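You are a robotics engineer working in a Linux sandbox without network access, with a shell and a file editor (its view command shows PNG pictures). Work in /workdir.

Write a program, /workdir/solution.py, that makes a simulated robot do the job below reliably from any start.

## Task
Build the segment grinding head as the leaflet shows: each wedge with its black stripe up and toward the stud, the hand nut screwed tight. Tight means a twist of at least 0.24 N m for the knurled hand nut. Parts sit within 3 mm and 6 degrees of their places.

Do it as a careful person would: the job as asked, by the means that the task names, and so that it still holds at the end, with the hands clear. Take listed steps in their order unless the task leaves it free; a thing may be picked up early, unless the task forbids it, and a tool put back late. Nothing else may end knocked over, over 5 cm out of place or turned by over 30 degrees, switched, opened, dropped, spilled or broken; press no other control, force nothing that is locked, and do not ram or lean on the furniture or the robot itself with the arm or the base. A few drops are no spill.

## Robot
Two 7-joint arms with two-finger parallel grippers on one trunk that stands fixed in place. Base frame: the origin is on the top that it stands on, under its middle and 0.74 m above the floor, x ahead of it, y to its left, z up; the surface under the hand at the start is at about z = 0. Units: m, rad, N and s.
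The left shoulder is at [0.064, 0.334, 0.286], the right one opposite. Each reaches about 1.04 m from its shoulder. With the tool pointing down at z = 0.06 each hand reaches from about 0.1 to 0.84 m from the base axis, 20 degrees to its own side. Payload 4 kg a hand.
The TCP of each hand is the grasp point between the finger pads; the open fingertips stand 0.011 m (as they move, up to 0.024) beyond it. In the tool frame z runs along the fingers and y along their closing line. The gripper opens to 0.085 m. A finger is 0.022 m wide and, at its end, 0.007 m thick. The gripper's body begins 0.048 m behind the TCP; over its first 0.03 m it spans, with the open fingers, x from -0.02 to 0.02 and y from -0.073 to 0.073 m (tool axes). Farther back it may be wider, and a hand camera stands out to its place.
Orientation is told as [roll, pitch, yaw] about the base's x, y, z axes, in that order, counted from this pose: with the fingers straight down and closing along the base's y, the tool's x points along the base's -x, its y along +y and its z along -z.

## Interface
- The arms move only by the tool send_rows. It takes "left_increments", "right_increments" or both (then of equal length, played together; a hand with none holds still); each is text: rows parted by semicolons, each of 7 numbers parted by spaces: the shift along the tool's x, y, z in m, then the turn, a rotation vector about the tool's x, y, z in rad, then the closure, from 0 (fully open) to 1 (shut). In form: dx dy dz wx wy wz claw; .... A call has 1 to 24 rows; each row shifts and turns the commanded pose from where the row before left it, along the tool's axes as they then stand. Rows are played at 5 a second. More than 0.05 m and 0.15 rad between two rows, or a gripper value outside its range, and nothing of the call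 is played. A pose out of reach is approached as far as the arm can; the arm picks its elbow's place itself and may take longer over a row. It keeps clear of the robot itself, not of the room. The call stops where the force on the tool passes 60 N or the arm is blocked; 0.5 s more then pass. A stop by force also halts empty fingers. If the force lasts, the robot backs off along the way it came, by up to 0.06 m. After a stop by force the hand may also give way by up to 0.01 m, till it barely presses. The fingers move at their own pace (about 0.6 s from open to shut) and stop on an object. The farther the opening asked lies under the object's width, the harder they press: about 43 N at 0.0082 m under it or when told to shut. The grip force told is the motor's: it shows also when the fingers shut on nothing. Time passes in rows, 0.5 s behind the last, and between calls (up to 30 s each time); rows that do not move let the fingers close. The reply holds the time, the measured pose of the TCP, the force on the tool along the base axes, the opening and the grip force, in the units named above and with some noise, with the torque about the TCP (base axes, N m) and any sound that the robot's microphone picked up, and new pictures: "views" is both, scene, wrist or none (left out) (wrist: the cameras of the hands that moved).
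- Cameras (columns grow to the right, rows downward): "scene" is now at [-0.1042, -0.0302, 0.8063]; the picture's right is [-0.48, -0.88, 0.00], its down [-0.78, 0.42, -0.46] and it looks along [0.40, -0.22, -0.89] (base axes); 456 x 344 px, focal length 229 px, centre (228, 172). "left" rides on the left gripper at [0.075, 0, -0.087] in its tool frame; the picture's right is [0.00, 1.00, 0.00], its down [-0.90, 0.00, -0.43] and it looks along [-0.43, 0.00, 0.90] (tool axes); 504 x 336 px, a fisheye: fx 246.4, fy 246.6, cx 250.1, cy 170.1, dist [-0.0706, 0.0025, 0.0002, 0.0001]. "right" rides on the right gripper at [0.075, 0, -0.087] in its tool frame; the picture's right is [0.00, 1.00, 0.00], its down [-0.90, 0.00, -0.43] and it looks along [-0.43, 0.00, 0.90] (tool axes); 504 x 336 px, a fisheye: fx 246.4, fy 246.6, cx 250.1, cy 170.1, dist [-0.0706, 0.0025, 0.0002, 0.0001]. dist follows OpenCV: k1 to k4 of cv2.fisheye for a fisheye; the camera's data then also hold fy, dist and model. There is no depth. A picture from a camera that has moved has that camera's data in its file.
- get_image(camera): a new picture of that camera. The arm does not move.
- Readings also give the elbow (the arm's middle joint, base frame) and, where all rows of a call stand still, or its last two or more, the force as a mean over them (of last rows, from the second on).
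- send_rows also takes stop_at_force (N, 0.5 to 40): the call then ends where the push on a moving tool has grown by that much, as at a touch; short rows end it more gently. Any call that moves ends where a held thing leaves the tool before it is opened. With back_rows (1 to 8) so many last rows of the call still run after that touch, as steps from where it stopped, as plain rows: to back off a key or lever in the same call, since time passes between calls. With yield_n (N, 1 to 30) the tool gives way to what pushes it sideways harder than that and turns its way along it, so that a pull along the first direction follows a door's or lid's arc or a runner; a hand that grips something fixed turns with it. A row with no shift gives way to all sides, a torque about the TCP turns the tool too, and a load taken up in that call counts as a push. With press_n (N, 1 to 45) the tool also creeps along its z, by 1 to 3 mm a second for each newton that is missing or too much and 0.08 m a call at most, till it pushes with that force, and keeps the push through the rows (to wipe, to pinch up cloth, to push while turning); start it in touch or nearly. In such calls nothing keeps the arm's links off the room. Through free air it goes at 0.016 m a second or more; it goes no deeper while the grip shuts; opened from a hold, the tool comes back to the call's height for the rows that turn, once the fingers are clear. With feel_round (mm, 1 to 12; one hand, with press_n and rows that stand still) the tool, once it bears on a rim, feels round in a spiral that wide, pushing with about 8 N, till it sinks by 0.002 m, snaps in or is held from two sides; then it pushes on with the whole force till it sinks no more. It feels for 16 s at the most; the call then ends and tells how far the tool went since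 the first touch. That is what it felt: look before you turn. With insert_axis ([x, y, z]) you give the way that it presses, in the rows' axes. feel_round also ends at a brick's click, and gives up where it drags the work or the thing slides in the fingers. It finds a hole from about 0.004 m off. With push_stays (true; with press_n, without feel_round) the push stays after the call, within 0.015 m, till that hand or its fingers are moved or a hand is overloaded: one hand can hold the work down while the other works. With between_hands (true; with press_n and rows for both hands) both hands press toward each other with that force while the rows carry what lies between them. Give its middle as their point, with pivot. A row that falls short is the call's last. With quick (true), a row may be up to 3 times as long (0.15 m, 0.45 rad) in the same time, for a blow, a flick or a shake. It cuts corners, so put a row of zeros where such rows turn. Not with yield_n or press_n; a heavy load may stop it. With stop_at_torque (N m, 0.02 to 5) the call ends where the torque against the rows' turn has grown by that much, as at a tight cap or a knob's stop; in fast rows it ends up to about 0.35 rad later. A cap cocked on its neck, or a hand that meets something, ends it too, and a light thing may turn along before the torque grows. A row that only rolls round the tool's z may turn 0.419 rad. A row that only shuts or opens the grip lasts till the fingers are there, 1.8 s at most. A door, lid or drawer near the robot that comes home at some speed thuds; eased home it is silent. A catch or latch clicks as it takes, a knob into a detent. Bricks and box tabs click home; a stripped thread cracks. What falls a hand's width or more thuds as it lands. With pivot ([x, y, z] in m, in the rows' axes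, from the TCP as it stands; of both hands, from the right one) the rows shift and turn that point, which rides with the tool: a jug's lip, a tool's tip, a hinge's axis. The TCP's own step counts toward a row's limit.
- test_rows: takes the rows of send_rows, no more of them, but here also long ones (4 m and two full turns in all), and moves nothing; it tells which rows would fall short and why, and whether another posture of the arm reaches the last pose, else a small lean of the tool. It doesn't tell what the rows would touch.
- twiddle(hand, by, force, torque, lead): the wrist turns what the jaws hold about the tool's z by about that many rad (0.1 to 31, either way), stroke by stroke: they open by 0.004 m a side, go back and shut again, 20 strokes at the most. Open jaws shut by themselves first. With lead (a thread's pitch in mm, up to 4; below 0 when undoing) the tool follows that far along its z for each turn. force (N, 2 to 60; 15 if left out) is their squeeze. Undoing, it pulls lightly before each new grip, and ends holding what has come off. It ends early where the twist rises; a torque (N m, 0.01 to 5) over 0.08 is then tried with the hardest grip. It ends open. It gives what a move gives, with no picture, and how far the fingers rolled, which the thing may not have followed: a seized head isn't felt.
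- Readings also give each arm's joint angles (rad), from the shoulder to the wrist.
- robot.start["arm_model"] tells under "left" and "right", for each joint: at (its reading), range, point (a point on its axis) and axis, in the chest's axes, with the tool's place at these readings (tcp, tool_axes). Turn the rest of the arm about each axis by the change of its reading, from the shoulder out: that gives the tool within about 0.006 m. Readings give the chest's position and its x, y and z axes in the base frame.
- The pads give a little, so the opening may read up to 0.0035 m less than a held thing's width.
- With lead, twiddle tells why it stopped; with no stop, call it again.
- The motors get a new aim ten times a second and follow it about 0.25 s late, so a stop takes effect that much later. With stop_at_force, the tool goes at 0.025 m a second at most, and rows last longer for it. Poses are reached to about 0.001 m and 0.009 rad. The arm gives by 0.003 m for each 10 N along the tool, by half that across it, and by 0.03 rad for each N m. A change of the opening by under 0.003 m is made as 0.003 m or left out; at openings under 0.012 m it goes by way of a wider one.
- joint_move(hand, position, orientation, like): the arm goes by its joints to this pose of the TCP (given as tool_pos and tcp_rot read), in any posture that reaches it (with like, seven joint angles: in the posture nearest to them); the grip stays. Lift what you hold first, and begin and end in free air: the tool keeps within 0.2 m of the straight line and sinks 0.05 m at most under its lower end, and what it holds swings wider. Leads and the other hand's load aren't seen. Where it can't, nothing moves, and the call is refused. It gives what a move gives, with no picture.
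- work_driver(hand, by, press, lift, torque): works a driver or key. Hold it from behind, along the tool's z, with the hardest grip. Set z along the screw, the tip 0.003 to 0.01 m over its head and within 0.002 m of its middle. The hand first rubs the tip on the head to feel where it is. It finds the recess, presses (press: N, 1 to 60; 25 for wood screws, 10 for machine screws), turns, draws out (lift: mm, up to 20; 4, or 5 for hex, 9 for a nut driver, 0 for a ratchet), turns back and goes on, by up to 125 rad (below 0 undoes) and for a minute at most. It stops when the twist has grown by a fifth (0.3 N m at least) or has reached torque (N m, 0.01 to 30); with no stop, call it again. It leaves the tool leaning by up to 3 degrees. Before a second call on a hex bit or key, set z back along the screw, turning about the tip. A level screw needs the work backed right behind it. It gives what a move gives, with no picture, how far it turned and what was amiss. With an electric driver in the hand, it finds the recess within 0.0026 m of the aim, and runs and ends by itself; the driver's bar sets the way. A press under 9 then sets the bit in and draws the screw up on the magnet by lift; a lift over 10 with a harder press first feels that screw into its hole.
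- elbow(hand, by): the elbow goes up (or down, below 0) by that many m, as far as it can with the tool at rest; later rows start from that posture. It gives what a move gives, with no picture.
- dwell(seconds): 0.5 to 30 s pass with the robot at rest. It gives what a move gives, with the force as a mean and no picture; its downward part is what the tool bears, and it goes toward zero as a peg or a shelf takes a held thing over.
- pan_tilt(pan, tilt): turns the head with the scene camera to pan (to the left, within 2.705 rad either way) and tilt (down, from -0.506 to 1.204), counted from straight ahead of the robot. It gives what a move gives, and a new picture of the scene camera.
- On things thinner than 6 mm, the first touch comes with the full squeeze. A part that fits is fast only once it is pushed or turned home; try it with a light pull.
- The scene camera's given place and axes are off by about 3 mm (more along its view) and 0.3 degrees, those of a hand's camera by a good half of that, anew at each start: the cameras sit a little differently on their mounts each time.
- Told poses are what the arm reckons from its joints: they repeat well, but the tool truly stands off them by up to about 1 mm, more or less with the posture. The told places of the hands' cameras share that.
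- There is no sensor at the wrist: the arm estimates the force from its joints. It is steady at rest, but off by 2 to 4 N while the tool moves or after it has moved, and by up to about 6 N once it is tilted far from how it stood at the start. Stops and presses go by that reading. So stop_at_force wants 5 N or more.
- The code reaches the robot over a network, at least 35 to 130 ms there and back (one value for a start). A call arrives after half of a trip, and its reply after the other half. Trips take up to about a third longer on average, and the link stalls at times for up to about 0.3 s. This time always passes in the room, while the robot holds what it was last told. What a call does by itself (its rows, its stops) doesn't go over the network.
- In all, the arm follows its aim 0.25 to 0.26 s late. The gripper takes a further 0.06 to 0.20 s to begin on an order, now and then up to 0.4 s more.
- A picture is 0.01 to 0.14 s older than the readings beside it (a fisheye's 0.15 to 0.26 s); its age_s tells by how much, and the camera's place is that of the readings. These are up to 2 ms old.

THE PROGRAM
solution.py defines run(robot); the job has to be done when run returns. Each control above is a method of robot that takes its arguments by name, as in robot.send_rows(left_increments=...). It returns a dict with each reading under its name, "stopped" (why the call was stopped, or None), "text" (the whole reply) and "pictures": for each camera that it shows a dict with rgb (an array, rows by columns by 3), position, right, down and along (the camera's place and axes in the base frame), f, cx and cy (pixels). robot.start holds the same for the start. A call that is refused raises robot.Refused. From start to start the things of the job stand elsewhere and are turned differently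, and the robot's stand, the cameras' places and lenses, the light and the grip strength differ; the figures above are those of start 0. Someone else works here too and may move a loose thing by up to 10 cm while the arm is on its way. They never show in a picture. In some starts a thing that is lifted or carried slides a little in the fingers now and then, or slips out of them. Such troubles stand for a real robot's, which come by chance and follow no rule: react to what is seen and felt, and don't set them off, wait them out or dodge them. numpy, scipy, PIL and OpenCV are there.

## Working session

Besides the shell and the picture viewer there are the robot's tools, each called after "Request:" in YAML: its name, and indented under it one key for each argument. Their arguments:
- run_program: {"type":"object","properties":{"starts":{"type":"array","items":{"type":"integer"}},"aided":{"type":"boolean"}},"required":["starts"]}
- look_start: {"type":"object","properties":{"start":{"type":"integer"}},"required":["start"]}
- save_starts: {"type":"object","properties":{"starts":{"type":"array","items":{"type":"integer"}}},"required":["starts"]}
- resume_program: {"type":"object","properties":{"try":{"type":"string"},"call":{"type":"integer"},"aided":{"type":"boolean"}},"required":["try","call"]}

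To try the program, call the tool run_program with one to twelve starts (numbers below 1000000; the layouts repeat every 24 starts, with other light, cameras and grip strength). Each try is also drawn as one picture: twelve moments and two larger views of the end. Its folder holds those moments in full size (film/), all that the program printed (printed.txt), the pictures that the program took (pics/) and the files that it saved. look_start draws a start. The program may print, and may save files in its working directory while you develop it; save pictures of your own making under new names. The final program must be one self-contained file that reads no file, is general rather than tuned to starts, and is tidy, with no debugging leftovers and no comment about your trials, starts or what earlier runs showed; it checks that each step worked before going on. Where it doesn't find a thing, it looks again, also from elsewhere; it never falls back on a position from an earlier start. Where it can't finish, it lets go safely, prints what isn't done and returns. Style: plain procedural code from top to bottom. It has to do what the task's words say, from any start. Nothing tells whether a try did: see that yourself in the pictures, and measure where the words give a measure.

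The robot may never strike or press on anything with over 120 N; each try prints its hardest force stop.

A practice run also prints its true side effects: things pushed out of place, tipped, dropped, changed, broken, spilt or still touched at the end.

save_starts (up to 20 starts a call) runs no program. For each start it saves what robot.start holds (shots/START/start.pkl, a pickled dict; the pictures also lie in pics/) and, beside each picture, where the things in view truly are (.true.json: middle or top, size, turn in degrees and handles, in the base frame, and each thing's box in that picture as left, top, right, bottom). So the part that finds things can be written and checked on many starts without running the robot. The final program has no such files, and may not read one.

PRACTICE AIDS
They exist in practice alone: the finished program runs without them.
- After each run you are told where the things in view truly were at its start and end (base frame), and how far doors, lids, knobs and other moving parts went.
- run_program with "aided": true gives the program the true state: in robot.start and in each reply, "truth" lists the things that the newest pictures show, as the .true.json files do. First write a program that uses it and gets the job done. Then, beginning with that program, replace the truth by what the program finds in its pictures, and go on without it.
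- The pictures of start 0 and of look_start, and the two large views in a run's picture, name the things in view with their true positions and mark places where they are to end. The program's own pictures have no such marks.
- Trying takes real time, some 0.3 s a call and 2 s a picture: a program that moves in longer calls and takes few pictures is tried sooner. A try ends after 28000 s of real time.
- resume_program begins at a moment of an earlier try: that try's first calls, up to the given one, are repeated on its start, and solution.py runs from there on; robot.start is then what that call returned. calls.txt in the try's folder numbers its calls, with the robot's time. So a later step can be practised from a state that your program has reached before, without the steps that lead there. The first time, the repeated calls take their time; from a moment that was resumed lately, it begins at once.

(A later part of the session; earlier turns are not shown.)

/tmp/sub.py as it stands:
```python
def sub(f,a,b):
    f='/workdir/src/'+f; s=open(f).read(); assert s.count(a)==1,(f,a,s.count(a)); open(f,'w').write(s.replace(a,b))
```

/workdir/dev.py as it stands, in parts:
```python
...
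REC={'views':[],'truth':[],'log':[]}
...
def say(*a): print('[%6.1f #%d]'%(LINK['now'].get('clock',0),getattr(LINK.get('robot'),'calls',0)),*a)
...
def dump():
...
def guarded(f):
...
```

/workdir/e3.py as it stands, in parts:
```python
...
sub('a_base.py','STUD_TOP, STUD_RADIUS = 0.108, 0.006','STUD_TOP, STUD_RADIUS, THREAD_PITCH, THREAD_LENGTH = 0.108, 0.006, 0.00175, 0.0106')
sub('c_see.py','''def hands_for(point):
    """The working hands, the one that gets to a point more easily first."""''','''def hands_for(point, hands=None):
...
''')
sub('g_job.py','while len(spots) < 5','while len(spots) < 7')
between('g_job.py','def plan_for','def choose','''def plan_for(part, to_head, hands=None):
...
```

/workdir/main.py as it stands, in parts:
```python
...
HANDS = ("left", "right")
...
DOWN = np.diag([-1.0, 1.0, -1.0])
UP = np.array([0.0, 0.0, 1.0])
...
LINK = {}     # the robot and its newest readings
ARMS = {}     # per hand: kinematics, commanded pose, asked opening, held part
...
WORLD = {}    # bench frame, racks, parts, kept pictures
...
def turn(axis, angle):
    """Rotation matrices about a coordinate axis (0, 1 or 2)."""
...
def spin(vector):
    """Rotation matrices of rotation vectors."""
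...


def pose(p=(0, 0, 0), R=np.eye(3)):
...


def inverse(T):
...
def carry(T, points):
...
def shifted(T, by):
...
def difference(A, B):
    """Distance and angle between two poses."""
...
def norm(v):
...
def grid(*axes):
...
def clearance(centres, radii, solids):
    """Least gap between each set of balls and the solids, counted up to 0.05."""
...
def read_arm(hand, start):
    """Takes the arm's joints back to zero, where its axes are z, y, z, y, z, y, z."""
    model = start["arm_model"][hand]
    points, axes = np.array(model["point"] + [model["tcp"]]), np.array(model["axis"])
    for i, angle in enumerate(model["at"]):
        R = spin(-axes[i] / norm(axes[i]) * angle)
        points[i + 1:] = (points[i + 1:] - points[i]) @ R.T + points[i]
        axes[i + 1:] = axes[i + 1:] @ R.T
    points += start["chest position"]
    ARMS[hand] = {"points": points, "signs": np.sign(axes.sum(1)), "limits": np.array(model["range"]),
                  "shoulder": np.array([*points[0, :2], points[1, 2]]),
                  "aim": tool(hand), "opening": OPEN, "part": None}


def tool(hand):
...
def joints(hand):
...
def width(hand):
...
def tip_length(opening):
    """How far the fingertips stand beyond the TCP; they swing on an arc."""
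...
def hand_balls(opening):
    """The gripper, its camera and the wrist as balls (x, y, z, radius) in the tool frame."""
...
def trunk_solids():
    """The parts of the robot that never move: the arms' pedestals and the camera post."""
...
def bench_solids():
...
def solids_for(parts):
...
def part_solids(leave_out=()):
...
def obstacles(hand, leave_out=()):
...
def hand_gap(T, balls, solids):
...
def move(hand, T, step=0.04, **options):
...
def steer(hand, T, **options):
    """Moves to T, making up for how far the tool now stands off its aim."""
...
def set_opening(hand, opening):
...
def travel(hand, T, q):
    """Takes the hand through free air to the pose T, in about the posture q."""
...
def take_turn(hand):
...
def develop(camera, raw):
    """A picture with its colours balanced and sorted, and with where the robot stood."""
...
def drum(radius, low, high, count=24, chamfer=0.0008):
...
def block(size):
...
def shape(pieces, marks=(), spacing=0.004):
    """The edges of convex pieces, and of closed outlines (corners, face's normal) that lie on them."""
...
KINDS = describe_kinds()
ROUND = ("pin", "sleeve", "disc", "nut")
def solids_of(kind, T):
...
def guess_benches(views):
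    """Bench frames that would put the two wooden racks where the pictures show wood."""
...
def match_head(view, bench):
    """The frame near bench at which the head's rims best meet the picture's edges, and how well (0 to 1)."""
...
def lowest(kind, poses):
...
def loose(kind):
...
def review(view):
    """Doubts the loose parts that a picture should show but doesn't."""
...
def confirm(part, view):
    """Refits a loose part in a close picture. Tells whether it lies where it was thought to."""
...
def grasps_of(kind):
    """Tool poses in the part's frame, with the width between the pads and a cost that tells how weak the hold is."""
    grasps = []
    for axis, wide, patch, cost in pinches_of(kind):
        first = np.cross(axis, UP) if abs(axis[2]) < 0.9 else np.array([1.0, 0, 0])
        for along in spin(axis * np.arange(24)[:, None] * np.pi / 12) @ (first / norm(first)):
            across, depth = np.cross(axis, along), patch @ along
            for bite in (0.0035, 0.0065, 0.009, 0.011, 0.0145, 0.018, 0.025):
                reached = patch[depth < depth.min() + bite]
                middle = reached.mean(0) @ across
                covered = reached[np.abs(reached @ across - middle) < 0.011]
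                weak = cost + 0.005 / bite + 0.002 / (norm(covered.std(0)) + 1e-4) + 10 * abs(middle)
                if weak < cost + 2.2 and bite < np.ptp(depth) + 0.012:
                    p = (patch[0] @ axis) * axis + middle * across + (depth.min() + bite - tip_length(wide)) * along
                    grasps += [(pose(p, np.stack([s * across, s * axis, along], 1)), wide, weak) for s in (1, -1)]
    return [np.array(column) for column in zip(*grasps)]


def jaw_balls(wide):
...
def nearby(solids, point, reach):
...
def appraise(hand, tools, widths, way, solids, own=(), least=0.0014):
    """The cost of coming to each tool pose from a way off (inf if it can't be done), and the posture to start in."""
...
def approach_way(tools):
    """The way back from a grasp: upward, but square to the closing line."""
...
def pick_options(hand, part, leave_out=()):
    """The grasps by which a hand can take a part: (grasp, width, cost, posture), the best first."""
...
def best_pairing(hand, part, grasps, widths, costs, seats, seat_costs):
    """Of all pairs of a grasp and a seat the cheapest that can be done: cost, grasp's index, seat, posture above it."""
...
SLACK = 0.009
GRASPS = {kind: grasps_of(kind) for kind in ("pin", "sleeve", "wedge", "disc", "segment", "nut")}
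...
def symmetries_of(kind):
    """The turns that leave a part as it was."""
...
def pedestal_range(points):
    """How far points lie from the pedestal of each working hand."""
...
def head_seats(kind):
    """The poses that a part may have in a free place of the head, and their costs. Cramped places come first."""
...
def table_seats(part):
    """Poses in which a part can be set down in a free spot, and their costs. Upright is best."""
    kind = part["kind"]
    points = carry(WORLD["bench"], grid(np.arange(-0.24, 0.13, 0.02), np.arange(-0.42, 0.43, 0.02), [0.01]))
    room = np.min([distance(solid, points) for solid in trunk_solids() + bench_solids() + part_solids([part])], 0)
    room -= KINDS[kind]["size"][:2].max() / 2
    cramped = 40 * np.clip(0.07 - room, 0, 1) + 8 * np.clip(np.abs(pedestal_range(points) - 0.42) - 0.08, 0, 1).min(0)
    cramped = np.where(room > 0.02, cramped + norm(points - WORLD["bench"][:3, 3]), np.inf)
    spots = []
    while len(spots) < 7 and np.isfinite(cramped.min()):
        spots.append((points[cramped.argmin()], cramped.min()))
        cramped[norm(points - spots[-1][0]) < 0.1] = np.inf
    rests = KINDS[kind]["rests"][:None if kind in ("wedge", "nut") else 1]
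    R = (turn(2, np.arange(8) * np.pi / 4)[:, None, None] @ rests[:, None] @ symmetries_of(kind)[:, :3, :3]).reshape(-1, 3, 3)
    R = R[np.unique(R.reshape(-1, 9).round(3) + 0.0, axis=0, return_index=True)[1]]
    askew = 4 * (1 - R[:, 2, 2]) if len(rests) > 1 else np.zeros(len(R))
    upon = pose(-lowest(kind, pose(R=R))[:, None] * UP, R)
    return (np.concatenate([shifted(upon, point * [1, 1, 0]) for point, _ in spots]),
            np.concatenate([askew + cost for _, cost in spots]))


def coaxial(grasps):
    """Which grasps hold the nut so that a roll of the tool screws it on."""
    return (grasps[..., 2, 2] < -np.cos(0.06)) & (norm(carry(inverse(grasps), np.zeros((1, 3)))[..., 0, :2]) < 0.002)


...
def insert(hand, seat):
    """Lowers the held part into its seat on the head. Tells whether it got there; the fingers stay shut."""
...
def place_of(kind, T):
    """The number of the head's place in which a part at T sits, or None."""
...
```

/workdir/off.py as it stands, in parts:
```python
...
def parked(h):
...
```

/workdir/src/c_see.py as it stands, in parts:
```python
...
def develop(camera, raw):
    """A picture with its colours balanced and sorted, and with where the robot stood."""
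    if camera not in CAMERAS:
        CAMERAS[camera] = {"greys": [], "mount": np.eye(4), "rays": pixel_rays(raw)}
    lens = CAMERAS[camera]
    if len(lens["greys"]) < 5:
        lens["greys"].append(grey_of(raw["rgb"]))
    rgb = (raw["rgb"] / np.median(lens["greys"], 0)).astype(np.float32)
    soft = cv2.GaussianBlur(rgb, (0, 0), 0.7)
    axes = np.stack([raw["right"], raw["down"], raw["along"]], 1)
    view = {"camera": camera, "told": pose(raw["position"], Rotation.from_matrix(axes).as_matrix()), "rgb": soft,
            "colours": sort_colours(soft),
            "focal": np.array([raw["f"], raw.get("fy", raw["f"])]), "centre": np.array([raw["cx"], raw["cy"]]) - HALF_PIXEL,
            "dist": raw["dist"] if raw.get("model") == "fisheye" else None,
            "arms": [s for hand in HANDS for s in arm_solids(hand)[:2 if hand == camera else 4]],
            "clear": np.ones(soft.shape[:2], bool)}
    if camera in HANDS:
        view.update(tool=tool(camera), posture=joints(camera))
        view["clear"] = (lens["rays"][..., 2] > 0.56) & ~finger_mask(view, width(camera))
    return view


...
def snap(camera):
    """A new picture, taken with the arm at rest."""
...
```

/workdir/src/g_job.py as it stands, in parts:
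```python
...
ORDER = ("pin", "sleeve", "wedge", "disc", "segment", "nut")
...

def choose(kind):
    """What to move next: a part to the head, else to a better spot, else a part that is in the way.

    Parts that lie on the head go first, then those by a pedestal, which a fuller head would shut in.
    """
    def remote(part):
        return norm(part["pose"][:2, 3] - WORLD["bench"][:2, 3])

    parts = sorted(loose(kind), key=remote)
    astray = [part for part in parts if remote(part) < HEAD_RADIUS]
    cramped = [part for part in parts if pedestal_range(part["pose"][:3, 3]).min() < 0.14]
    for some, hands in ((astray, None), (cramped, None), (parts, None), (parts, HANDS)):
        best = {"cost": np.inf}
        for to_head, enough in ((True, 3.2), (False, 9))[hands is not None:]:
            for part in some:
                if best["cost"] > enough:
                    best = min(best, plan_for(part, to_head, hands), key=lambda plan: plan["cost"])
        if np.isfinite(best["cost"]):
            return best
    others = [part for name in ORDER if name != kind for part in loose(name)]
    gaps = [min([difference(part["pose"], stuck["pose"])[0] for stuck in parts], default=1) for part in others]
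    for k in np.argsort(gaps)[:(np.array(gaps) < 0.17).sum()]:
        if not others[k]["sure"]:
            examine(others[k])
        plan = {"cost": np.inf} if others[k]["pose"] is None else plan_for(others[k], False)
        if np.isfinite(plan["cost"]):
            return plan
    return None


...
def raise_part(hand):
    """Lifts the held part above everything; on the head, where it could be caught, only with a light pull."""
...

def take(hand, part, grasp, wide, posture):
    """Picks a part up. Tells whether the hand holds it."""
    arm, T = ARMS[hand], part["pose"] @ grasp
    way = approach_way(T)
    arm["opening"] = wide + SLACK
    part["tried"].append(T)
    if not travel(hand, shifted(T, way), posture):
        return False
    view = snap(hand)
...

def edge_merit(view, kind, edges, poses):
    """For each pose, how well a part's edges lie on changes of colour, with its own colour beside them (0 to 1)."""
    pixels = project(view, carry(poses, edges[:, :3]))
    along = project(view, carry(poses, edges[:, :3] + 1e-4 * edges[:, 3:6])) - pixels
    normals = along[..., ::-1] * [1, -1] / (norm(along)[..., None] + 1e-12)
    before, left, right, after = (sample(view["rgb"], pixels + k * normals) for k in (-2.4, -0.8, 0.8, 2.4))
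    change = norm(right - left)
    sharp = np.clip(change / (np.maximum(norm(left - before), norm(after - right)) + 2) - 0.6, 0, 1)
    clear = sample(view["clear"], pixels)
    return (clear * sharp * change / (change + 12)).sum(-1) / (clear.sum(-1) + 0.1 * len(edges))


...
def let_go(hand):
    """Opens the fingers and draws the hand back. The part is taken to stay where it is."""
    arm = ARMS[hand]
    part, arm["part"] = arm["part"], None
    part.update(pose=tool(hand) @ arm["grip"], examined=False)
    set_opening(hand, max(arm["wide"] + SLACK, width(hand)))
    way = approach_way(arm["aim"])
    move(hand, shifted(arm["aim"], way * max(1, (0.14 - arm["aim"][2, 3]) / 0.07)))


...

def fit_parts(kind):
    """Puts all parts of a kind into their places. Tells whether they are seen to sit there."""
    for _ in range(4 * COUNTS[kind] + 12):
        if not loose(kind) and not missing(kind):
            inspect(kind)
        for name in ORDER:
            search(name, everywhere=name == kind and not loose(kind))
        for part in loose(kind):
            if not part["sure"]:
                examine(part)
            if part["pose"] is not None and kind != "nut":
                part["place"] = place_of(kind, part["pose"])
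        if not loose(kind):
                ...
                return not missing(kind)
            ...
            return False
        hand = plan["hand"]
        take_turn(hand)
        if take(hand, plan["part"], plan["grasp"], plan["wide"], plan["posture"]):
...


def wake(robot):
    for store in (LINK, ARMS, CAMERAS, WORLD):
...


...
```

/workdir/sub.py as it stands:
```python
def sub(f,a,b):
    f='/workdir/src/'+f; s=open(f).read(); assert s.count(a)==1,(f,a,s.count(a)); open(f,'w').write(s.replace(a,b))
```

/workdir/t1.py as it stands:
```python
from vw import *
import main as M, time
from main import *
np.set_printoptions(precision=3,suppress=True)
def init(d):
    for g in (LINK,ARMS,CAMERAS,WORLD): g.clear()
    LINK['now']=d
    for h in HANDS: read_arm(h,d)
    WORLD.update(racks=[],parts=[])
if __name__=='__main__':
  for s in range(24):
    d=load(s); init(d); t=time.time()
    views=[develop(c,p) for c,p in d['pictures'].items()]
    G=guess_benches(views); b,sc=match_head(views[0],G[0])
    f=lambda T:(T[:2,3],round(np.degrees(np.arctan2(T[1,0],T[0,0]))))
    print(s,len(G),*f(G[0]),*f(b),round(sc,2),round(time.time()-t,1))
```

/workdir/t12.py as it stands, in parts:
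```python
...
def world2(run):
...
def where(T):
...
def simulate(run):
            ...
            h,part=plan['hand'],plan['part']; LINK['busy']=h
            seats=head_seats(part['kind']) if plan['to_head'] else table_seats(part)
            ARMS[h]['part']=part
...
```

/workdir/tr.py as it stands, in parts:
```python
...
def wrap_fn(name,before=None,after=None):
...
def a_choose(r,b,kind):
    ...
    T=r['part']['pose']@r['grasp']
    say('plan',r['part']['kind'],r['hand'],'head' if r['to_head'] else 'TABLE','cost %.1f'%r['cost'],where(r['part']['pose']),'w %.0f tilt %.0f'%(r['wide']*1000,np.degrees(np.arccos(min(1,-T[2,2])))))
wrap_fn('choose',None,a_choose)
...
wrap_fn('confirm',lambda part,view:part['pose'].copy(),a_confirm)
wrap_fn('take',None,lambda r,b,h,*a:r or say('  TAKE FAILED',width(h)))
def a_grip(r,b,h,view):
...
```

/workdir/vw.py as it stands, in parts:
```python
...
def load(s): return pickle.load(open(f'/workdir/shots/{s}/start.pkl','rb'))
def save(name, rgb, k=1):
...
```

```bash
cd /workdir; cat >> sub.py <<'EOF'
def between(f,a,b,new):
    p='/workdir/src/'+f; s=open(p).read(); i=s.index(a); j=s.index(b,i) if b else len(s); open(p,'w').write(s[:i]+new+s[j:])
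EOF
cat > e4.py <<'EOF'
from sub import *
sub('g_job.py','room -= KINDS[kind]["size"][:2].max() / 2','room -= KINDS[kind]["size"].max() / 2')
between('g_job.py','    rests = KINDS[kind]["rests"][:None if','def coaxial','''    rests = KINDS[kind]["rests"][:1 if kind in ("sleeve", "disc") else None, None]
    R = turn(2, np.arange(8) * np.pi / 4)[:, None, None] @ rests @ symmetries_of(kind)[:, :3, :3]
    askew = np.broadcast_to(6 * (1 - rests[..., 2, 2] + np.abs(rests[..., 2, 1])), R.shape[:3]).ravel()
    distinct = np.unique(R.reshape(-1, 9).round(3) + 0.0, axis=0, return_index=True)[1]
    R = R.reshape(-1, 3, 3)[distinct]
    upon = pose(-lowest(kind, pose(R=R))[:, None] * UP, R)
    return (np.concatenate([shifted(upon, point * [1, 1, 0]) for point, _ in spots]),
            np.concatenate([askew[distinct] + cost for _, cost in spots]))


''')
between('f_plan.py','                reached = patch[depth','    return [np.array(column)','''                reached = patch[depth < depth.min() + bite]
                spare = np.ptp(reached @ across) / 2 - 0.012
                for aside in (0, spare, -spare)[:3 if spare > 0.006 else 1]:
                    middle = reached.mean(0) @ across + aside
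                    covered = reached[np.abs(reached @ across - middle) < 0.011]
                    weak = 0.005 / bite + 0.002 / (norm(covered.std(0)) + 1e-4) + 10 * abs(middle) + 30 * abs(aside)
                    if weak < 2.2 and bite < np.ptp(depth) + 0.012:
                        p = (patch[0] @ axis) * axis + middle * across + (depth.min() + bite - tip_length(wide)) * along
                        grasps += [(pose(p, np.stack([s * across, s * axis, along], 1)), wide, cost + weak) for s in (1, -1)]
''')
EOF
python e4.py; ./build.sh; python -c "
import main as M
print({k:len(v[0]) for k,v in M.GRASPS.items()})"; (python t12.py 010_start18 010_start17 010_start9 > view/p1.txt 2>&1 &) ; timeout 560 python t12.py 016_start8 010_start14 009_start0 > view/p2.txt 2>&1; sleep 10; cat view/p1.txt view/p2.txt
```

```text
{'pin': 4512, 'sleeve': 3168, 'wedge': 1270, 'disc': 3072, 'segment': 1064, 'nut': 3312}
== 010_start18 ['right'] missing {}
   wedge wedge right TABLE 20.3 [-131.  -84.   15.] up [-1.   0.1 -0. ] -> [ -40. -340.   15.] up [0. 1. 0.] w 40
   wedge wedge right TABLE 12.1 [ -40. -340.   15.] up [0. 1. 0.] -> [ -40. -340.   20.] up [ 0. -0.  1.] w 14
   nut nut right TABLE 8.7 [-219.    3.   10.] up [ 0. -0.  1.] -> [100. 340.  10.] up [ 0. -0.  1.] w 36
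  costs [ 0.9  0.9  4.   1.6  1.9  2.3  2.1  1.9 20.3 12.1  1.6  1.6  3.3  1.3
  0.8  2.1  0.8  1.   8.7  1.1] 8
== 010_start17 ['left', 'right'] missing {'wedge': 1}
   wedge wedge right head 6.1 [-145.   82.   20.] up [ 0. -0.  1.] -> [ -0. -54.  50.] up [-0. -0.  1.] w 30
   wedge wedge left TABLE 14.3 [-186. -111.    8.] up [-1.  -0.1  0. ] -> [ 120. -360.    8.] up [ 0. -1.  0.] w 30
   wedge wedge right TABLE 10.2 [ 120. -360.    8.] up [ 0. -1.  0.] -> [ 120. -360.   20.] up [-0.  0.  1.] w 30
  costs [ 1.1  1.3  2.   6.1  1.8  1.8  2.9 14.3 10.2  1.6  2.1  3.3  2.4  1.2
  2.9  0.9  4.3  2.4] 8
== 010_start9 ['right'] missing {}
  costs [0.9 0.9 1.6 1.9 1.8 1.9 1.4 1.5 4.1 1.3 4.1 1.1 0.8 0.7 0.8 4.6 1.2] 7
== 016_start8 ['right'] missing {}
  NO PLAN segment ['[-23. 127.   9.] up [-1.  -0.2 -0. ]'] [0.263]
   nut nut right TABLE 7.7 [-217.  -88.   10.] up [0. 0. 1.] -> [-180. -240.   10.] up [0. 0. 1.] w 36
  costs [0.7 0.7 1.5 1.7 1.9 2.1 1.2 1.1 1.6 1.7 2.3 1.5 0.7 2.7 0.9 7.7 1.3] 7
== 010_start14 ['right'] missing {}
   wedge wedge right TABLE 8.8 [  57. -117.    5.] up [-0.4 -0.9  0.1] -> [-180. -180.   20.] up [-0. -0.  1.] w 30
   wedge wedge right TABLE 10.6 [-140.  -35.   20.] up [0. 0. 1.] -> [-180. -180.   20.] up [-0. -0.  1.] w 14
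  costs [ 0.9  0.9  1.7  1.6  1.4  2.4  1.3  8.8  1.4 10.6  1.7  1.3  3.   3.2
  2.2  1.   0.8  3.2  1.2] 9
== 009_start0 ['right'] missing {}
   wedge wedge right TABLE 7.9 [-143.  -95.   20.] up [0. 0. 1.] -> [  0. 340.  20.] up [ 0. -0.  1.] w 30
  costs [1.5 1.7 2.2 2.5 2.7 2.9 2.2 1.6 7.9 1.3 1.5 3.2 4.  2.3 0.9 1.1 2.5 1.2] 9
```

```bash
cd /workdir; cat > t13.py <<'EOF'
from t12 import *
def plan_map(name='a',marks=()):
    k=900; im=np.full((int(.8*k),int(1.1*k),3),255,np.uint8)
    def px(p): L=carry(inverse(WORLD['bench']),p); return np.c_[(.55-L[:,1])*k,(.3-L[:,0])*k].astype(np.int32)
    for s,c in [(s,(150,150,150)) for s in trunk_solids()+bench_solids()]+[(s,(200,60,60)) for s in part_solids()]:
        T,half,r=s
        if half.max()<.45: cv2.polylines(im,[cv2.convexHull(px(carry(T,drum(r,-half[2],half[2]) if r else block(2*half))))],True,c,1)
    for m in marks: cv2.circle(im,tuple(px(m[None])[0].tolist()),3,(0,0,255),-1)
    save(name,im,1)
if __name__=='__main__':
    R,V=world2(sys.argv[1]); 
    for h in HANDS: parked(h)
    plan_map()
    for kind in ORDER:
        for p in loose(kind):
            n=[len(pick_options(h,p)[0]) for h in WORLD['hands']]
            if max(n)<10: print(kind,where(p['pose']),n,[len(pick_options(h,p,[q for q in WORLD['parts'] if 'rack' not in q['kind']])[0]) for h in WORLD['hands']])
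EOF
python t13.py 016_start8
```

```text
segment [-23. 127.   9.] up [-1.  -0.2 -0. ] [0] [0]
```

View /workdir/view/a.png

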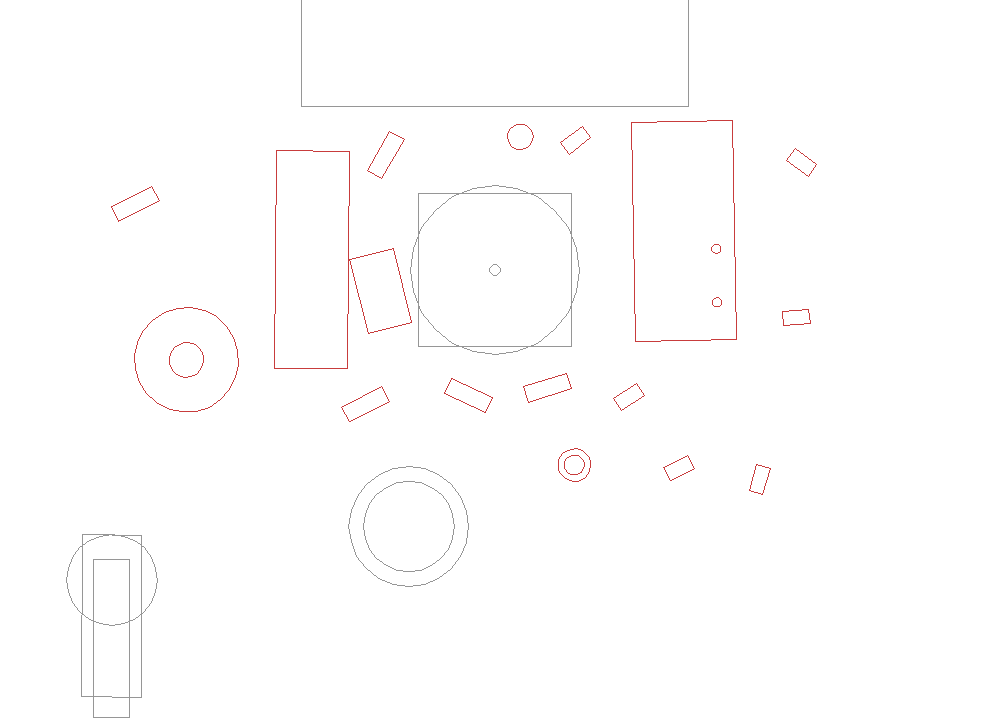

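```bash
cd /workdir; cat > t14.py <<'EOF'
from t1 import *
import glob,json
L={}
for s in range(24):
    d=load(s); init(d)
    views=[develop(c,p) for c,p in d['pictures'].items()]
    G=guess_benches(views); b,sc=max([match_head(views[0],g) for g in G[:2]],key=lambda m:m[1])
    T={}
    for f in glob.glob(f'shots/{s}/pics/*.true.json'):
        j=json.load(open(f)); j=j if isinstance(j,list) else j.get('things',j)
        for t in j: T[(t['name'],tuple(t['centre']))]=t
    L[s]=dict(bench=b,things=list(T.values()),sh={h:ARMS[h]['shoulder'] for h in HANDS})
pickle.dump(L,open('view/layouts.pkl','wb'))
k=800; im=np.full((int(.75*k),int(1.2*k),3),255,np.uint8)
col={'wedge':(200,160,0),'disc':(0,0,255),'pin':(0,0,0),'segment':(255,0,120),'sleeve':(0,170,0),'nut':(0,200,200)}
for s,l in L.items():
    B=inverse(l['bench']); px=lambda p:tuple(int(v) for v in ((.6-carry(B,np.array([p]))[0,1])*k,(.25-carry(B,np.array([p]))[0,0])*k))
    for h in HANDS: cv2.circle(im,px(l['sh'][h]),int(.05*k),(170,170,170),1); cv2.putText(im,str(s),px(l['sh'][h]),0,.35,(120,120,120),1)
    for t in l['things']:
        for n,c in col.items():
            if n in t['name']:
                cv2.circle(im,px(t['centre']),4,c,-1 if t['tilt']<3 else 1)
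                if t['tilt']>=3: cv2.putText(im,str(s),px(t['centre']),0,.4,c,1)
cv2.circle(im,(int(.6*k),int(.25*k)),int(.093*k),(0,0,0),1)
save('a',im,1)
EOF
python t14.py
```

```text
(no output)
```

View /workdir/view/a.png

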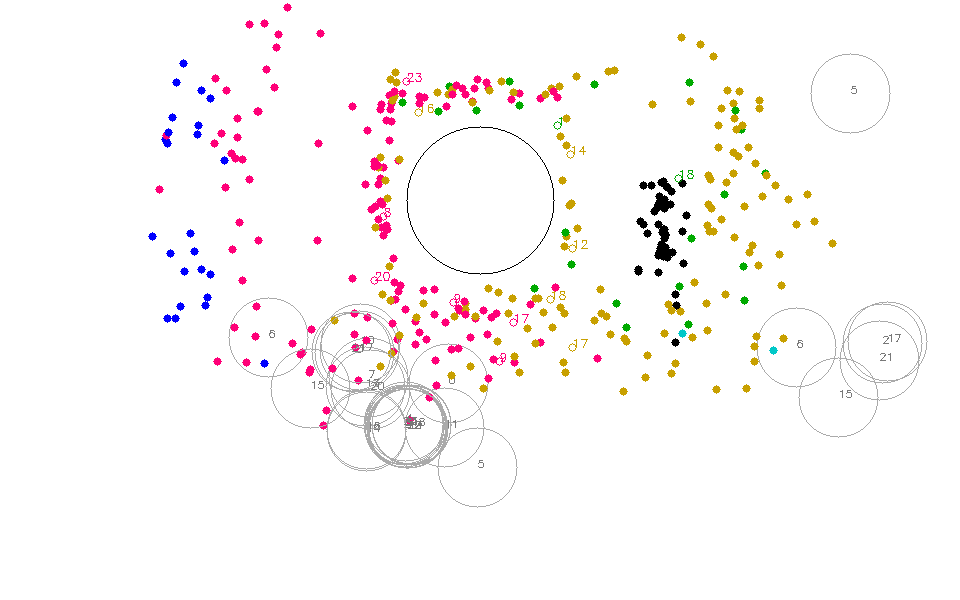

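```bash
cd /workdir; cat > e5.py <<'EOF'
from sub import *
between('g_job.py','def choose(kind):','    def remote','''def pushers(part, way):
    """Tool poses that put the shut fingers low behind a part, to push it that way."""
    kind, middle = part["kind"], part["pose"][:3, 3]
    leans = np.vstack([[0, 0, 0]] + [lean * turn(2, np.arange(8) * np.pi / 4)[:, 0] for lean in (0.25, 0.5, 0.8)])
    R = (spin(leans)[:, None] @ turn(2, np.arctan2(way[1], way[0]) + np.arange(4) * np.pi / 2) @ DOWN).reshape(-1, 3, 3)
    corners = carry(part["pose"], KINDS[kind]["corners"])
    tip = middle * [1, 1, 0] - way * (0.02 - ((corners - middle) @ way).min()) + (corners[:, 2].min() + 0.003) * UP
    return pose(tip + 0.013 * norm(R[:, :2, 2])[:, None] * UP - tip_length(0) * R[:, :, 2], R)


def plan_push(part):
    """The cheapest way to push a part that no grasp can reach to where one can."""
    kind, T, best = part["kind"], part["pose"], {"cost": np.inf}
    share = np.linspace(0, 1, 6)[:, None]
    things = trunk_solids() + bench_solids() + part_solids([part])
    touch = min(clearance(carry(T, KINDS[kind]["skin"]), 0.0, things), 0) - 0.001
    for far, angle in grid([0.03, 0.055, 0.08, 0.12], np.arange(36) * np.pi / 18):
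        way = turn(2, angle)[:, 0]
        if 30 * far > best["cost"] or clearance(carry(shifted(T, share * far * way), KINDS[kind]["skin"]), 0.0, things).min() < touch:
            continue
        oblique = 0 if kind in ROUND else np.arccos(np.abs(way @ T[:3, :3]).max())
        tools, push = pushers(part, way), (far + 0.008) * way
        for hand in WORLD["hands"]:
            solids = nearby(obstacles(hand, [part]), T[:3, 3], 0.7)
            costs, postures = appraise(hand, tools, np.zeros(len(tools)), approach_way(tools), solids, solids_of(kind, T))
            costs += appraise(hand, shifted(tools, push), np.zeros(len(tools)), approach_way(tools), solids)[0] + 30 * far + 6 * oblique
            costs[hand_gap(shifted(tools[:, None], share * push), hand_balls(SLACK), solids).min(1) < 0.001] = np.inf
            if costs.min() < best["cost"]:
                afterwards = pick_options(hand, {**part, "pose": shifted(T, far * way)}, [part])[2]
                i, cost = costs.argmin(), costs.min() + 20 / (len(afterwards) + 1)
                if len(afterwards) > 3 and cost < best["cost"]:
                    best = {"cost": cost, "hand": hand, "part": part, "push": push,
                            "grasp": inverse(T) @ tools[i], "wide": 0.0, "posture": postures[i]}
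    return best


def choose(kind):
    """What to move next: a part to the head, else to a better spot, else by a push, else a part that is in the way.

    Parts that lie on the head go first, then those by a pedestal, which a fuller head would shut in.
    """
''')
sub('g_job.py','''    others = [part for name in ORDER''','''    for part in parts:
        plan = plan_push(part)
        if np.isfinite(plan["cost"]):
            return plan
    others = [part for name in ORDER''')
between('g_job.py','def take(hand','def edge_merit','''def close_in(hand, part, grasp, wide, posture):
    """Takes the fingers to a part, after a last look at it. Tells whether they got there."""
    T = part["pose"] @ grasp
    way = approach_way(T)
    ARMS[hand]["opening"] = wide + SLACK
    part["tried"].append(T)
    if not travel(hand, shifted(T, way), posture):
        return False
    view = snap(hand)
    review(view)
    if part["pose"] is None or not confirm(part, view):
        part.update(sure=False, tried=[])
        return False
    T = part["pose"] @ grasp
    move(hand, shifted(T, 0.8 * way))
    move(hand, T, stop_at_force=8)
    if 0.0008 < difference(tool(hand), T)[0] < 0.003 and LINK["now"]["stopped"] is None:
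        steer(hand, T, stop_at_force=8)
    if difference(tool(hand), T)[0] < 0.0035:
        return True
    withdraw(hand)
    part["sure"] = False
    return False


def withdraw(hand):
    """Draws the empty hand back from among the things."""
    aim = ARMS[hand]["aim"]
    move(hand, shifted(aim, approach_way(aim) * max(1, (0.14 - aim[2, 3]) / 0.07)))


def shove(hand, part, push):
    """Pushes a part along with the shut fingers, gently."""
    start = tool(hand)[:3, 3]
    move(hand, shifted(ARMS[hand]["aim"], push), stop_at_force=12)
    gone = tool(hand)[:3, 3] - start
    part.update(pose=shifted(part["pose"], push * max(1 - 0.008 / norm(gone), 0) * norm(gone) / norm(push)), sure=False)
    move(hand, shifted(ARMS[hand]["aim"], -0.005 * push / norm(push)))
    withdraw(hand)


def take(hand, part, grasp, wide):
    """Shuts the fingers on a part and lifts it, if they hold it."""
    set_opening(hand, 0)
    if abs(width(hand) - wide) < 0.0035:
        off = inverse(tool(hand)) @ part["pose"] @ grasp
        grip = pose(off[:3, 3] * [1, 0, 1], turn(1, np.arctan2(off[0, 2], off[2, 2]))) @ inverse(grasp)
        ARMS[hand].update(part=part, grip=grip, wide=wide)
        part.update(pose=None, tried=[])
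        raise_part(hand)
    else:
        set_opening(hand, wide + SLACK)
        withdraw(hand)
        part["sure"] = False


''')
sub('g_job.py','''    way = approach_way(arm["aim"])
    move(hand, shifted(arm["aim"], way * max(1, (0.14 - arm["aim"][2, 3]) / 0.07)))
''','''    withdraw(hand)
''')
between('g_job.py','''        hand = plan["hand"]
        take_turn''','def wake','''        carry_out(plan)
    return False


''')
sub('g_job.py','def fit_parts(kind):','''def carry_out(plan):
    """Moves a part as planned. One that doesn't get into the head is set down again."""
    hand, part = plan["hand"], plan["part"]
    take_turn(hand)
    if not close_in(hand, part, plan["grasp"], plan["wide"], plan["posture"]):
        return
    if "push" in plan:
        return shove(hand, part, plan["push"])
    take(hand, part, plan["grasp"], plan["wide"])
    for way in (deliver, set_down, drop_gently)[not plan["to_head"]:]:
        if ARMS[hand]["part"] is not None:
            way(hand)


def fit_parts(kind):''')
sub('c_see.py','view.update(tool=tool(camera), posture=joints(camera))','view["tool"] = tool(camera)')
s=open('tr.py').read()
s=s.replace("""wrap_fn('take',None,lambda r,b,h,*a:r or say('  TAKE FAILED',width(h)))""","""wrap_fn('take',None,lambda r,b,h,*a:ARMS[h]['part'] or say('  TAKE FAILED',width(h)))
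wrap_fn('close_in',None,lambda r,b,h,*a:r or say('  CLOSE IN FAILED'))
wrap_fn('shove',lambda h,p,push:tool(h),lambda r,b,h,p,push:say('  SHOVED',(push*1000).round(),where(p['pose'])))""")
s=s.replace("""'head' if r['to_head'] else 'TABLE'""","""'PUSH' if 'push' in r else 'head' if r['to_head'] else 'TABLE'""")
open('tr.py','w').write(s)
s=open('t12.py').read()
s=s.replace("""            seats=head""","""            if 'push' in plan:
                T=shifted(part['pose'],plan['push']*(1-.008/norm(plan['push']))); print('   PUSH',kind,h,'%.1f'%plan['cost'],where(part['pose']),'->',where(T),'tilt %.0f'%np.degrees(np.arccos(-(part['pose']@plan['grasp'])[2,2]))); part['pose']=T; continue
            seats=head""")
open('t12.py','w').write(s)
EOF
python e5.py; ./build.sh; python t12.py 016_start8
```

```text
== 016_start8 ['right'] missing {}
   PUSH segment right 8.3 [-23. 127.   9.] up [-1.  -0.2 -0. ] -> [-143.  127.    9.] up [-1.  -0.2 -0. ] tilt 14
   segment segment right TABLE 9.0 [-143.  127.    9.] up [-1.  -0.2 -0. ] -> [-200. -240.   43.] up [-0. -0. -1.] w 50
   nut nut right TABLE 7.7 [-217.  -88.   10.] up [0. 0. 1.] -> [-180. -240.   10.] up [0. 0. 1.] w 36
  costs [0.7 0.7 1.5 1.7 1.9 2.1 1.2 1.1 1.6 1.7 2.3 1.5 0.7 2.7 0.9 9.  0.8 7.7
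 1.3] 11
```

```bash
cd /workdir; cat > t15.py <<'EOF'
"planner on random layouts"
from t13 import *
import copy
L=pickle.load(open('view/layouts.pkl','rb'))
POOL={k:[] for k in ORDER}
for l in L.values():
    for t in l['things']:
        for k in ORDER:
            if k in t['name']: POOL[k].append(carry(inverse(l['bench']),np.array([t['centre']]))[0])
RUNS='009_start0 009_start6 010_start1 010_start2 010_start3 010_start5 010_start9 010_start12 010_start14 010_start17 010_start18 014_start4 016_start7 016_start8 016_start10 016_start15'.split()
POOL['nut']=list(POOL['sleeve'])+[np.array(p) for p in ([.13,-.033,0],[-.214,-.044,0],[-.219,0,0],[-.217,-.088,0])]*3
def layout(seed):
    rnd=np.random.default_rng(seed); run=RUNS[seed%16]; R,V=world2(run)
    for h in HANDS: parked(h)
    for p in WORLD['parts']:
        if p['kind'] in ORDER and p['kind']!='pin': p['pose']=None
    for p in WORLD['parts']:
        k=p['kind']
        while p['pose'] is None:
            c=POOL[k][rnd.integers(len(POOL[k]))]*[1,1,0]+np.r_[rnd.normal(0,.008,2),0]
            lying=k in('wedge','segment') and rnd.random()<.07
            rest=KINDS[k]['rests'][(1 if k=='segment' else rnd.choice([2,3,4,5])) if lying else 0]
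            T=WORLD['bench']@pose(c,turn(2,rnd.uniform(0,7))@rest); T=shifted(T,-lowest(k,T)*UP)
            skin=carry(T,np.vstack([KINDS[k]['skin'],KINDS[k]['skin']*.5]))
            others=[q for q in WORLD['parts'] if 'rack' not in q['kind']]
            if clearance(skin,0.,bench_solids()+part_solids())>.001 and clearance(skin,0.,solids_for(others))>.015 and clearance(skin,0.,trunk_solids())>.025: p.update(pose=T,sure=True)
    return run
def sim(seed,verbose=False):
    run=layout(seed); notes=[]; moves=0
    for kind in ORDER:
        for n in range(24):
            if not loose(kind): break
            plan=choose(kind); moves+=1
            if plan is None:
                notes.append('NOPLAN %s %s'%(kind,[(where(p['pose']),pedestal_range(p['pose'][:3,3]).round(3).tolist()) for p in loose(kind)]))
                if verbose: plan_map('a',[p['pose'][:3,3] for p in loose(kind)]); return notes
                for p in loose(kind): p['pose']=None
                break
            h,part=plan['hand'],plan['part']; LINK['busy']=h
            if verbose: print(kind,part['kind'],h,'push' if 'push' in plan else plan['to_head'],'%.1f'%plan['cost'],where(part['pose']))
            if 'push' in plan: part['pose']=shifted(part['pose'],plan['push']*(1-.008/norm(plan['push']))); notes.append('push '+kind); continue
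            seats=head_seats(part['kind']) if plan['to_head'] else table_seats(part)
            ARMS[h]['part']=part; c,_,seat,q=best_pairing(h,part,plan['grasp'][None],np.array([plan['wide']]),np.zeros(1),*seats); ARMS[h]['part']=None
            part.update(pose=seat,place=place_of(part['kind'],seat) if plan['to_head'] else None)
            if h not in WORLD['hands']: notes.append('helper')
            if part['kind']!=kind: notes.append('blocker')
        else:
            notes.append('LOOP %s %s'%(kind,[where(p['pose']) for p in loose(kind)]))
            if verbose: plan_map('a',[p['pose'][:3,3] for p in loose(kind)]); return notes
            for p in loose(kind): p['pose']=None
    print(seed,run,moves,notes,flush=True)
if __name__=='__main__':
    if len(sys.argv)==2: print(sim(int(sys.argv[1]),True))
    else:
        for seed in range(int(sys.argv[1]),int(sys.argv[2])): sim(seed)
EOF
cp main.py view/main_snapshot.py; (nohup python t15.py 0 96 > view/rand.txt 2>&1 &)
cat > solution.py <<'EOF'
import sys; sys.path.insert(0,"/workdir")
from tr import *
REC['loud']=True; REC['ck']=None
run=guarded(M.run)
EOF
cp solution.py sol_dev.py; sleep 45; cat view/rand.txt
```

```text
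0 009_start0 19 []
1 009_start6 18 []
2 010_start1 19 []
3 010_start2 18 ['blocker']
```

Request:
run_program:
  starts: [8,0]
  aided: true

```text
start 8: the program ran to its end; ended at 902 s after 593 calls; force stops 0; side effects: none; picture: runs/017_start8/film.png
truly, at the start (base frame, m): grinding segment middle [0.214, -0.484, 0.043], turned -162.0 degrees; brass wedge middle [0.112, -0.719, 0.02], turned 76.0 degrees; grinding segment middle [0.321, -0.298, 0.009], turned -32.0 degrees; brass wedge middle [0.464, -0.766, 0.02], turned -34.0 degrees; grinding segment middle [0.195, -0.281, 0.043], turned -152.0 degrees; brass wedge middle [0.125, -0.629, 0.02], turned 27.0 degrees; grinding segment middle [0.418, -0.026, 0.043], turned -153.0 degrees; brass wedge middle [0.293, -0.76, 0.02], turned -174.0 degrees; grinding segment middle [0.205, -0.396, 0.043], turned 155.0 degrees; brass wedge middle [0.205, -0.573, 0.02], turned -145.0 degrees; grinding segment middle [0.473, -0.304, 0.043], turned 61.0 degrees; brass wedge middle [0.488, -0.516, 0.02], turned 29.0 degrees; drive pin middle [0.309, -0.672, 0.029], turned -179.0 degrees; drive pin middle [0.369, -0.671, 0.029], turned -179.0 degrees; nylon sleeve middle [0.493, -0.453, 0.007], turned -17.0 degrees; clamp disc middle [0.245, -0.083, 0.013], turned -5.0 degrees
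truly, at the end (base frame, m): grinding segment middle [0.283, -0.462, 0.078], turned -149.0 degrees; brass wedge middle [0.392, -0.398, 0.05], turned 30.0 degrees; grinding segment middle [0.345, -0.498, 0.078], turned -90.0 degrees; brass wedge middle [0.392, -0.452, 0.05], turned -30.0 degrees; grinding segment middle [0.407, -0.389, 0.078], turned -149.0 degrees; brass wedge middle [0.298, -0.398, 0.05], turned 150.0 degrees; grinding segment middle [0.407, -0.462, 0.078], turned 150.0 degrees; brass wedge middle [0.345, -0.371, 0.05], turned 90.0 degrees; grinding segment middle [0.283, -0.389, 0.078], turned 149.0 degrees; brass wedge middle [0.344, -0.479, 0.05], turned -90.0 degrees; grinding segment middle [0.345, -0.353, 0.078], turned 90.0 degrees; brass wedge middle [0.298, -0.452, 0.05], turned -150.0 degrees; drive pin middle [0.345, -0.458, 0.063], turned -148.0 degrees; drive pin middle [0.345, -0.394, 0.063], turned -149.0 degrees; nylon sleeve middle [0.345, -0.425, 0.063], turned 0.0 degrees; clamp disc middle [0.345, -0.425, 0.083], turned -90.0 degrees
k [ 0.13  0.34 22.12] -> [0.02 0.55 0.02]
[ 521.2 #454] plan segment right PUSH cost 8.3 [-23.5 126.9   9. ] up [-0.97 -0.24  0.  ] w 0 tilt 14
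[ 533.2 #458]   confirm 0.64 [0.7 0.1 0. ] TRUE off [-1.2  0.1  0. ] tilt 90 (mine 90)
[ 545.3 #464]   SHOVED [-128.    0.    0.] [-141.6  127.2    9. ] up [-0.97 -0.24 -0.  ]
[ 563.7 #477]   jm right
[ 565.8 #478]   jm right
[ 568.8 #480]   FORGET segment by examine [-142.  127.    9.]
[ 568.8 #480]   identify segment 3 0.65 [-138.8  127.3    9. ] up [0.98 0.19 0.  ] TRUE off [-0.2 -0.   0. ] tilt 90 (mine 90)
[ 568.8 #480] plan segment right head cost 3.7 [-138.8  127.3    9. ] up [0.98 0.19 0.  ] w 50 tilt 30
[ 575.9 #484]   jm right
[ 577.6 #485]   jm right
[ 580.0 #487]   confirm 0.64 [0.4 0.1 0. ] TRUE off [-0.6 -0.1  0. ] tilt 90 (mine 90)
[ 591.5 #495]   SLID [-2.   0.   1.3] 0.46 TRUE off [ 0.  -0.1  1.9] tilt 0 (mine 0)
[ 593.5 #499]   grip [0. 0. 0.] 0.0 TRUE off [0.2 0.4 2.2] tilt 0 (mine 0)
[ 601.0 #506]   sink [-0.47  0.59 22.25] -> [ 0.16  0.04 -2.01]
[ 615.5 #517] plan nut right TABLE cost 7.5 [-216.7  -88.3   10. ] up [0. 0. 1.] w 36 tilt 15
[ 622.3 #521]   confirm 0.76 [ 0.1 -0.2  0. ] 
[ 629.7 #526]   set down
[ 636.9 #535]   sink  -> 
[ 639.2 #537] plan nut right head cost 1.2 [-179.3 -241.5   10. ] up [-0.  0.  1.] w 36 tilt 0
[ 641.9 #541]   NOT CONFIRMED 0.65 [0. 0. 0.] 
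[ 641.9 #541]   CLOSE IN FAILED
[ 654.7 #553]   FORGET nut by examine [-179. -241.   10.]
[ 654.7 #553]   identify nut 3 0.47 [-179.1 -240.6   10. ] up [ 0. -0.  1.] 
[ 654.7 #553] plan nut right head cost 1.2 [-179.1 -240.6   10. ] up [ 0. -0.  1.] w 36 tilt 0
[ 657.4 #557]   confirm 0.79 [-0.   0.1  0. ] 
[ 670.2 #568]   SLID [0.5 0.  2.5] 0.23 
[ 673.9 #572]   sink [ 0.43 -0.03 12.97] -> [ 0.76 -0.32 11.77]
[ 673.9 #573]   stop: send_rows stopped in row 2 (right hand): it sank and bears again, or is held from two sides; the commanded pose is now the measured one 
[ 681.4 #573]   FELT [ 0.62 -0.32 11.37] stopped in row 2 (right hand): it sank and bears again, or is held fro
[ 731.0 #574]   screw 12.5 12.497 None z 134.9 w 53.7
[ 783.9 #576]   screw 12.5 12.497 None z 130.1 w 53.1
[ 846.1 #578]   screw 12.5 12.497 None z 126.7 w 52.5
[ 846.9 #580]   stop: twiddle the twist at the wrist rose to the torque asked for 
[ 884.4 #580]   screw 12.5 1.623 the twist at the wrist rose to the torque asked for z 125.3 w 52.8
[ 884.4 #580]   tighten True
The grinding head is built and the nut is tight.
[ 902.4 #593] cpu 47.9 pictures 98

start 0: the program ran to its end; ended at 832 s after 517 calls; force stops 0; side effects: none; picture: runs/017_start0/film.png
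truly, at the start (base frame, m): grinding segment middle [0.011, -0.172, 0.043], turned 40.0 degrees; brass wedge middle [0.252, -0.768, 0.02], turned -113.0 degrees; grinding segment middle [0.534, -0.137, 0.043], turned 90.0 degrees; brass wedge middle [0.154, -0.606, 0.02], turned 155.0 degrees; grinding segment middle [0.151, -0.375, 0.043], turned 122.0 degrees; brass wedge middle [0.153, -0.471, 0.02], turned 179.0 degrees; grinding segment middle [0.117, -0.267, 0.043], turned 5.0 degrees; brass wedge middle [0.174, -0.522, 0.02], turned 8.0 degrees; grinding segment middle [0.414, -0.451, 0.043], turned 137.0 degrees; brass wedge middle [0.355, -0.482, 0.02], turned 165.0 degrees; grinding segment middle [0.259, -0.255, 0.043], turned -73.0 degrees; brass wedge middle [0.242, -0.48, 0.02], turned 64.0 degrees; drive pin middle [0.242, -0.604, 0.029], turned 177.0 degrees; drive pin middle [0.302, -0.607, 0.029], turned 177.0 degrees; nylon sleeve middle [0.372, -0.701, 0.007], turned 148.0 degrees; clamp disc middle [0.443, 0.004, 0.013], turned -32.0 degrees
truly, at the end (base frame, m): grinding segment middle [0.357, -0.411, 0.078], turned -31.0 degrees; brass wedge middle [0.342, -0.348, 0.05], turned 30.0 degrees; grinding segment middle [0.357, -0.338, 0.078], turned 30.0 degrees; brass wedge middle [0.342, -0.402, 0.05], turned -31.0 degrees; grinding segment middle [0.232, -0.339, 0.078], turned 150.0 degrees; brass wedge middle [0.248, -0.402, 0.05], turned -150.0 degrees; grinding segment middle [0.233, -0.411, 0.078], turned -150.0 degrees; brass wedge middle [0.294, -0.321, 0.05], turned 90.0 degrees; grinding segment middle [0.295, -0.447, 0.078], turned 90.0 degrees; brass wedge middle [0.295, -0.429, 0.05], turned -90.0 degrees; grinding segment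 middle [0.294, -0.303, 0.078], turned -90.0 degrees; brass wedge middle [0.248, -0.348, 0.05], turned 151.0 degrees; drive pin middle [0.295, -0.343, 0.063], turned -138.0 degrees; drive pin middle [0.295, -0.407, 0.063], turned -108.0 degrees; nylon sleeve middle [0.295, -0.375, 0.063], turned -143.0 degrees; clamp disc middle [0.294, -0.375, 0.083], turned -90.0 degrees
ears again, or is held fro
[ 450.8 #373] plan segment right head cost 2.0 [-36.2 120.2  42.5] up [ 0. -0.  1.] w 18 tilt 15
[ 454.8 #377]   confirm 0.80 [ 0.4 -0.2  0. ] TRUE off [0.4 0.  0.5] tilt 0 (mine 0)
[ 470.1 #392]   sink [-0.88 -0.41 22.37] -> [-0.66 -0.42 -0.75]
[ 472.0 #394] plan segment right head cost 0.6 [118.4 -75.2  42.5] up [-0.  0.  1.] w 50 tilt 0
[ 475.2 #398]   confirm 0.66 [0.1 0.2 0. ] TRUE off [ 1.3 -0.9  0.5] tilt 0 (mine 0)
[ 492.1 #413]   sink [ 0.44 -0.87 22.39] -> [ 0.34 -0.67 -0.31]
[ 494.0 #415] plan segment right head cost 1.0 [238.9 238.3  42.5] up [-0. -0.  1.] w 50 tilt 0
[ 498.0 #419]   confirm 0.72 [ 0.1 -0.4  0. ] TRUE off [0.6 0.3 0.5] tilt 0 (mine 0)
[ 515.5 #434]   sink [-0.59 -1.11 21.71] -> [-0.36 -0.18 -0.49]
[ 517.4 #436] plan segment right head cost 2.3 [-283.8  203.    42.5] up [0. 0. 1.] w 18 tilt 15
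[ 517.4 #436]   travel failed right
[ 517.4 #436]   CLOSE IN FAILED
[ 517.4 #436] plan segment right head cost 2.5 [-283.8  203.    42.5] up [0. 0. 1.] w 18 tilt 15
[ 528.0 #441]   confirm 0.76 [-0.5  0.8  0. ] TRUE off [ 0.9 -1.   0.5] tilt 0 (mine 0)
[ 539.4 #449]   SLID [-1.7  0.  -2.6] -0.46 TRUE off [-0.4 -0.4 -2.5] tilt 0 (mine 0)
[ 541.5 #453]   grip [0. 0. 0.] 0.0 TRUE off [ 0.1 -0.1 -2.4] tilt 1 (mine 0)
[ 543.5 #456]   grip [0. 0. 0.] 0.0 TRUE off [-0.6 -0.3 -2.3] tilt 1 (mine 0)
[ 548.8 #460]   sink [ 0.2  -0.19 22.16] -> [0.66 0.37 2.56]
[ 555.4 #465]   jm right
[ 557.7 #466]   jm right
[ 567.1 #472]   jm right
[ 570.4 #474] plan nut right head cost 1.1 [   5.8 -313.8   10. ] up [-0.  0.  1.] w 36 tilt 0
[ 576.1 #478]   confirm 0.72 [ 0.2 -0.1  0. ] 
[ 591.4 #493]   sink [-0.12 -0.25 14.19] -> [-0.37 -0.39 10.59]
[ 591.4 #494]   stop: send_rows stopped in row 2 (right hand): it sank and bears again, or is held from two sides; the commanded pose is now the measured one 
[ 597.3 #494]   FELT [-0.31 -0.36 10.49] stopped in row 2 (right hand): it sank and bears again, or is held fro
[ 662.1 #495]   screw 12.5 12.095 None z 131.8 w 53.7
[ 721.9 #497]   screw 12.5 12.217 None z 127.2 w 53.7
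[ 782.0 #499]   screw 12.5 12.497 None z 124.2 w 53.7
[ 782.8 #501]   stop: twiddle the twist at the wrist rose to the torque asked for 
[ 808.0 #501]   screw 12.5 1.71 the twist at the wrist rose to the torque asked for z 123.9 w 53.1
[ 808.0 #501]   tighten True
[ 811.0 #506]   jm right
[ 813.6 #507]   jm right
[ 824.0 #513]   jm right
The grinding head is built and the nut is tight.
[ 831.8 #517] cpu 40.6 pictures 84
```

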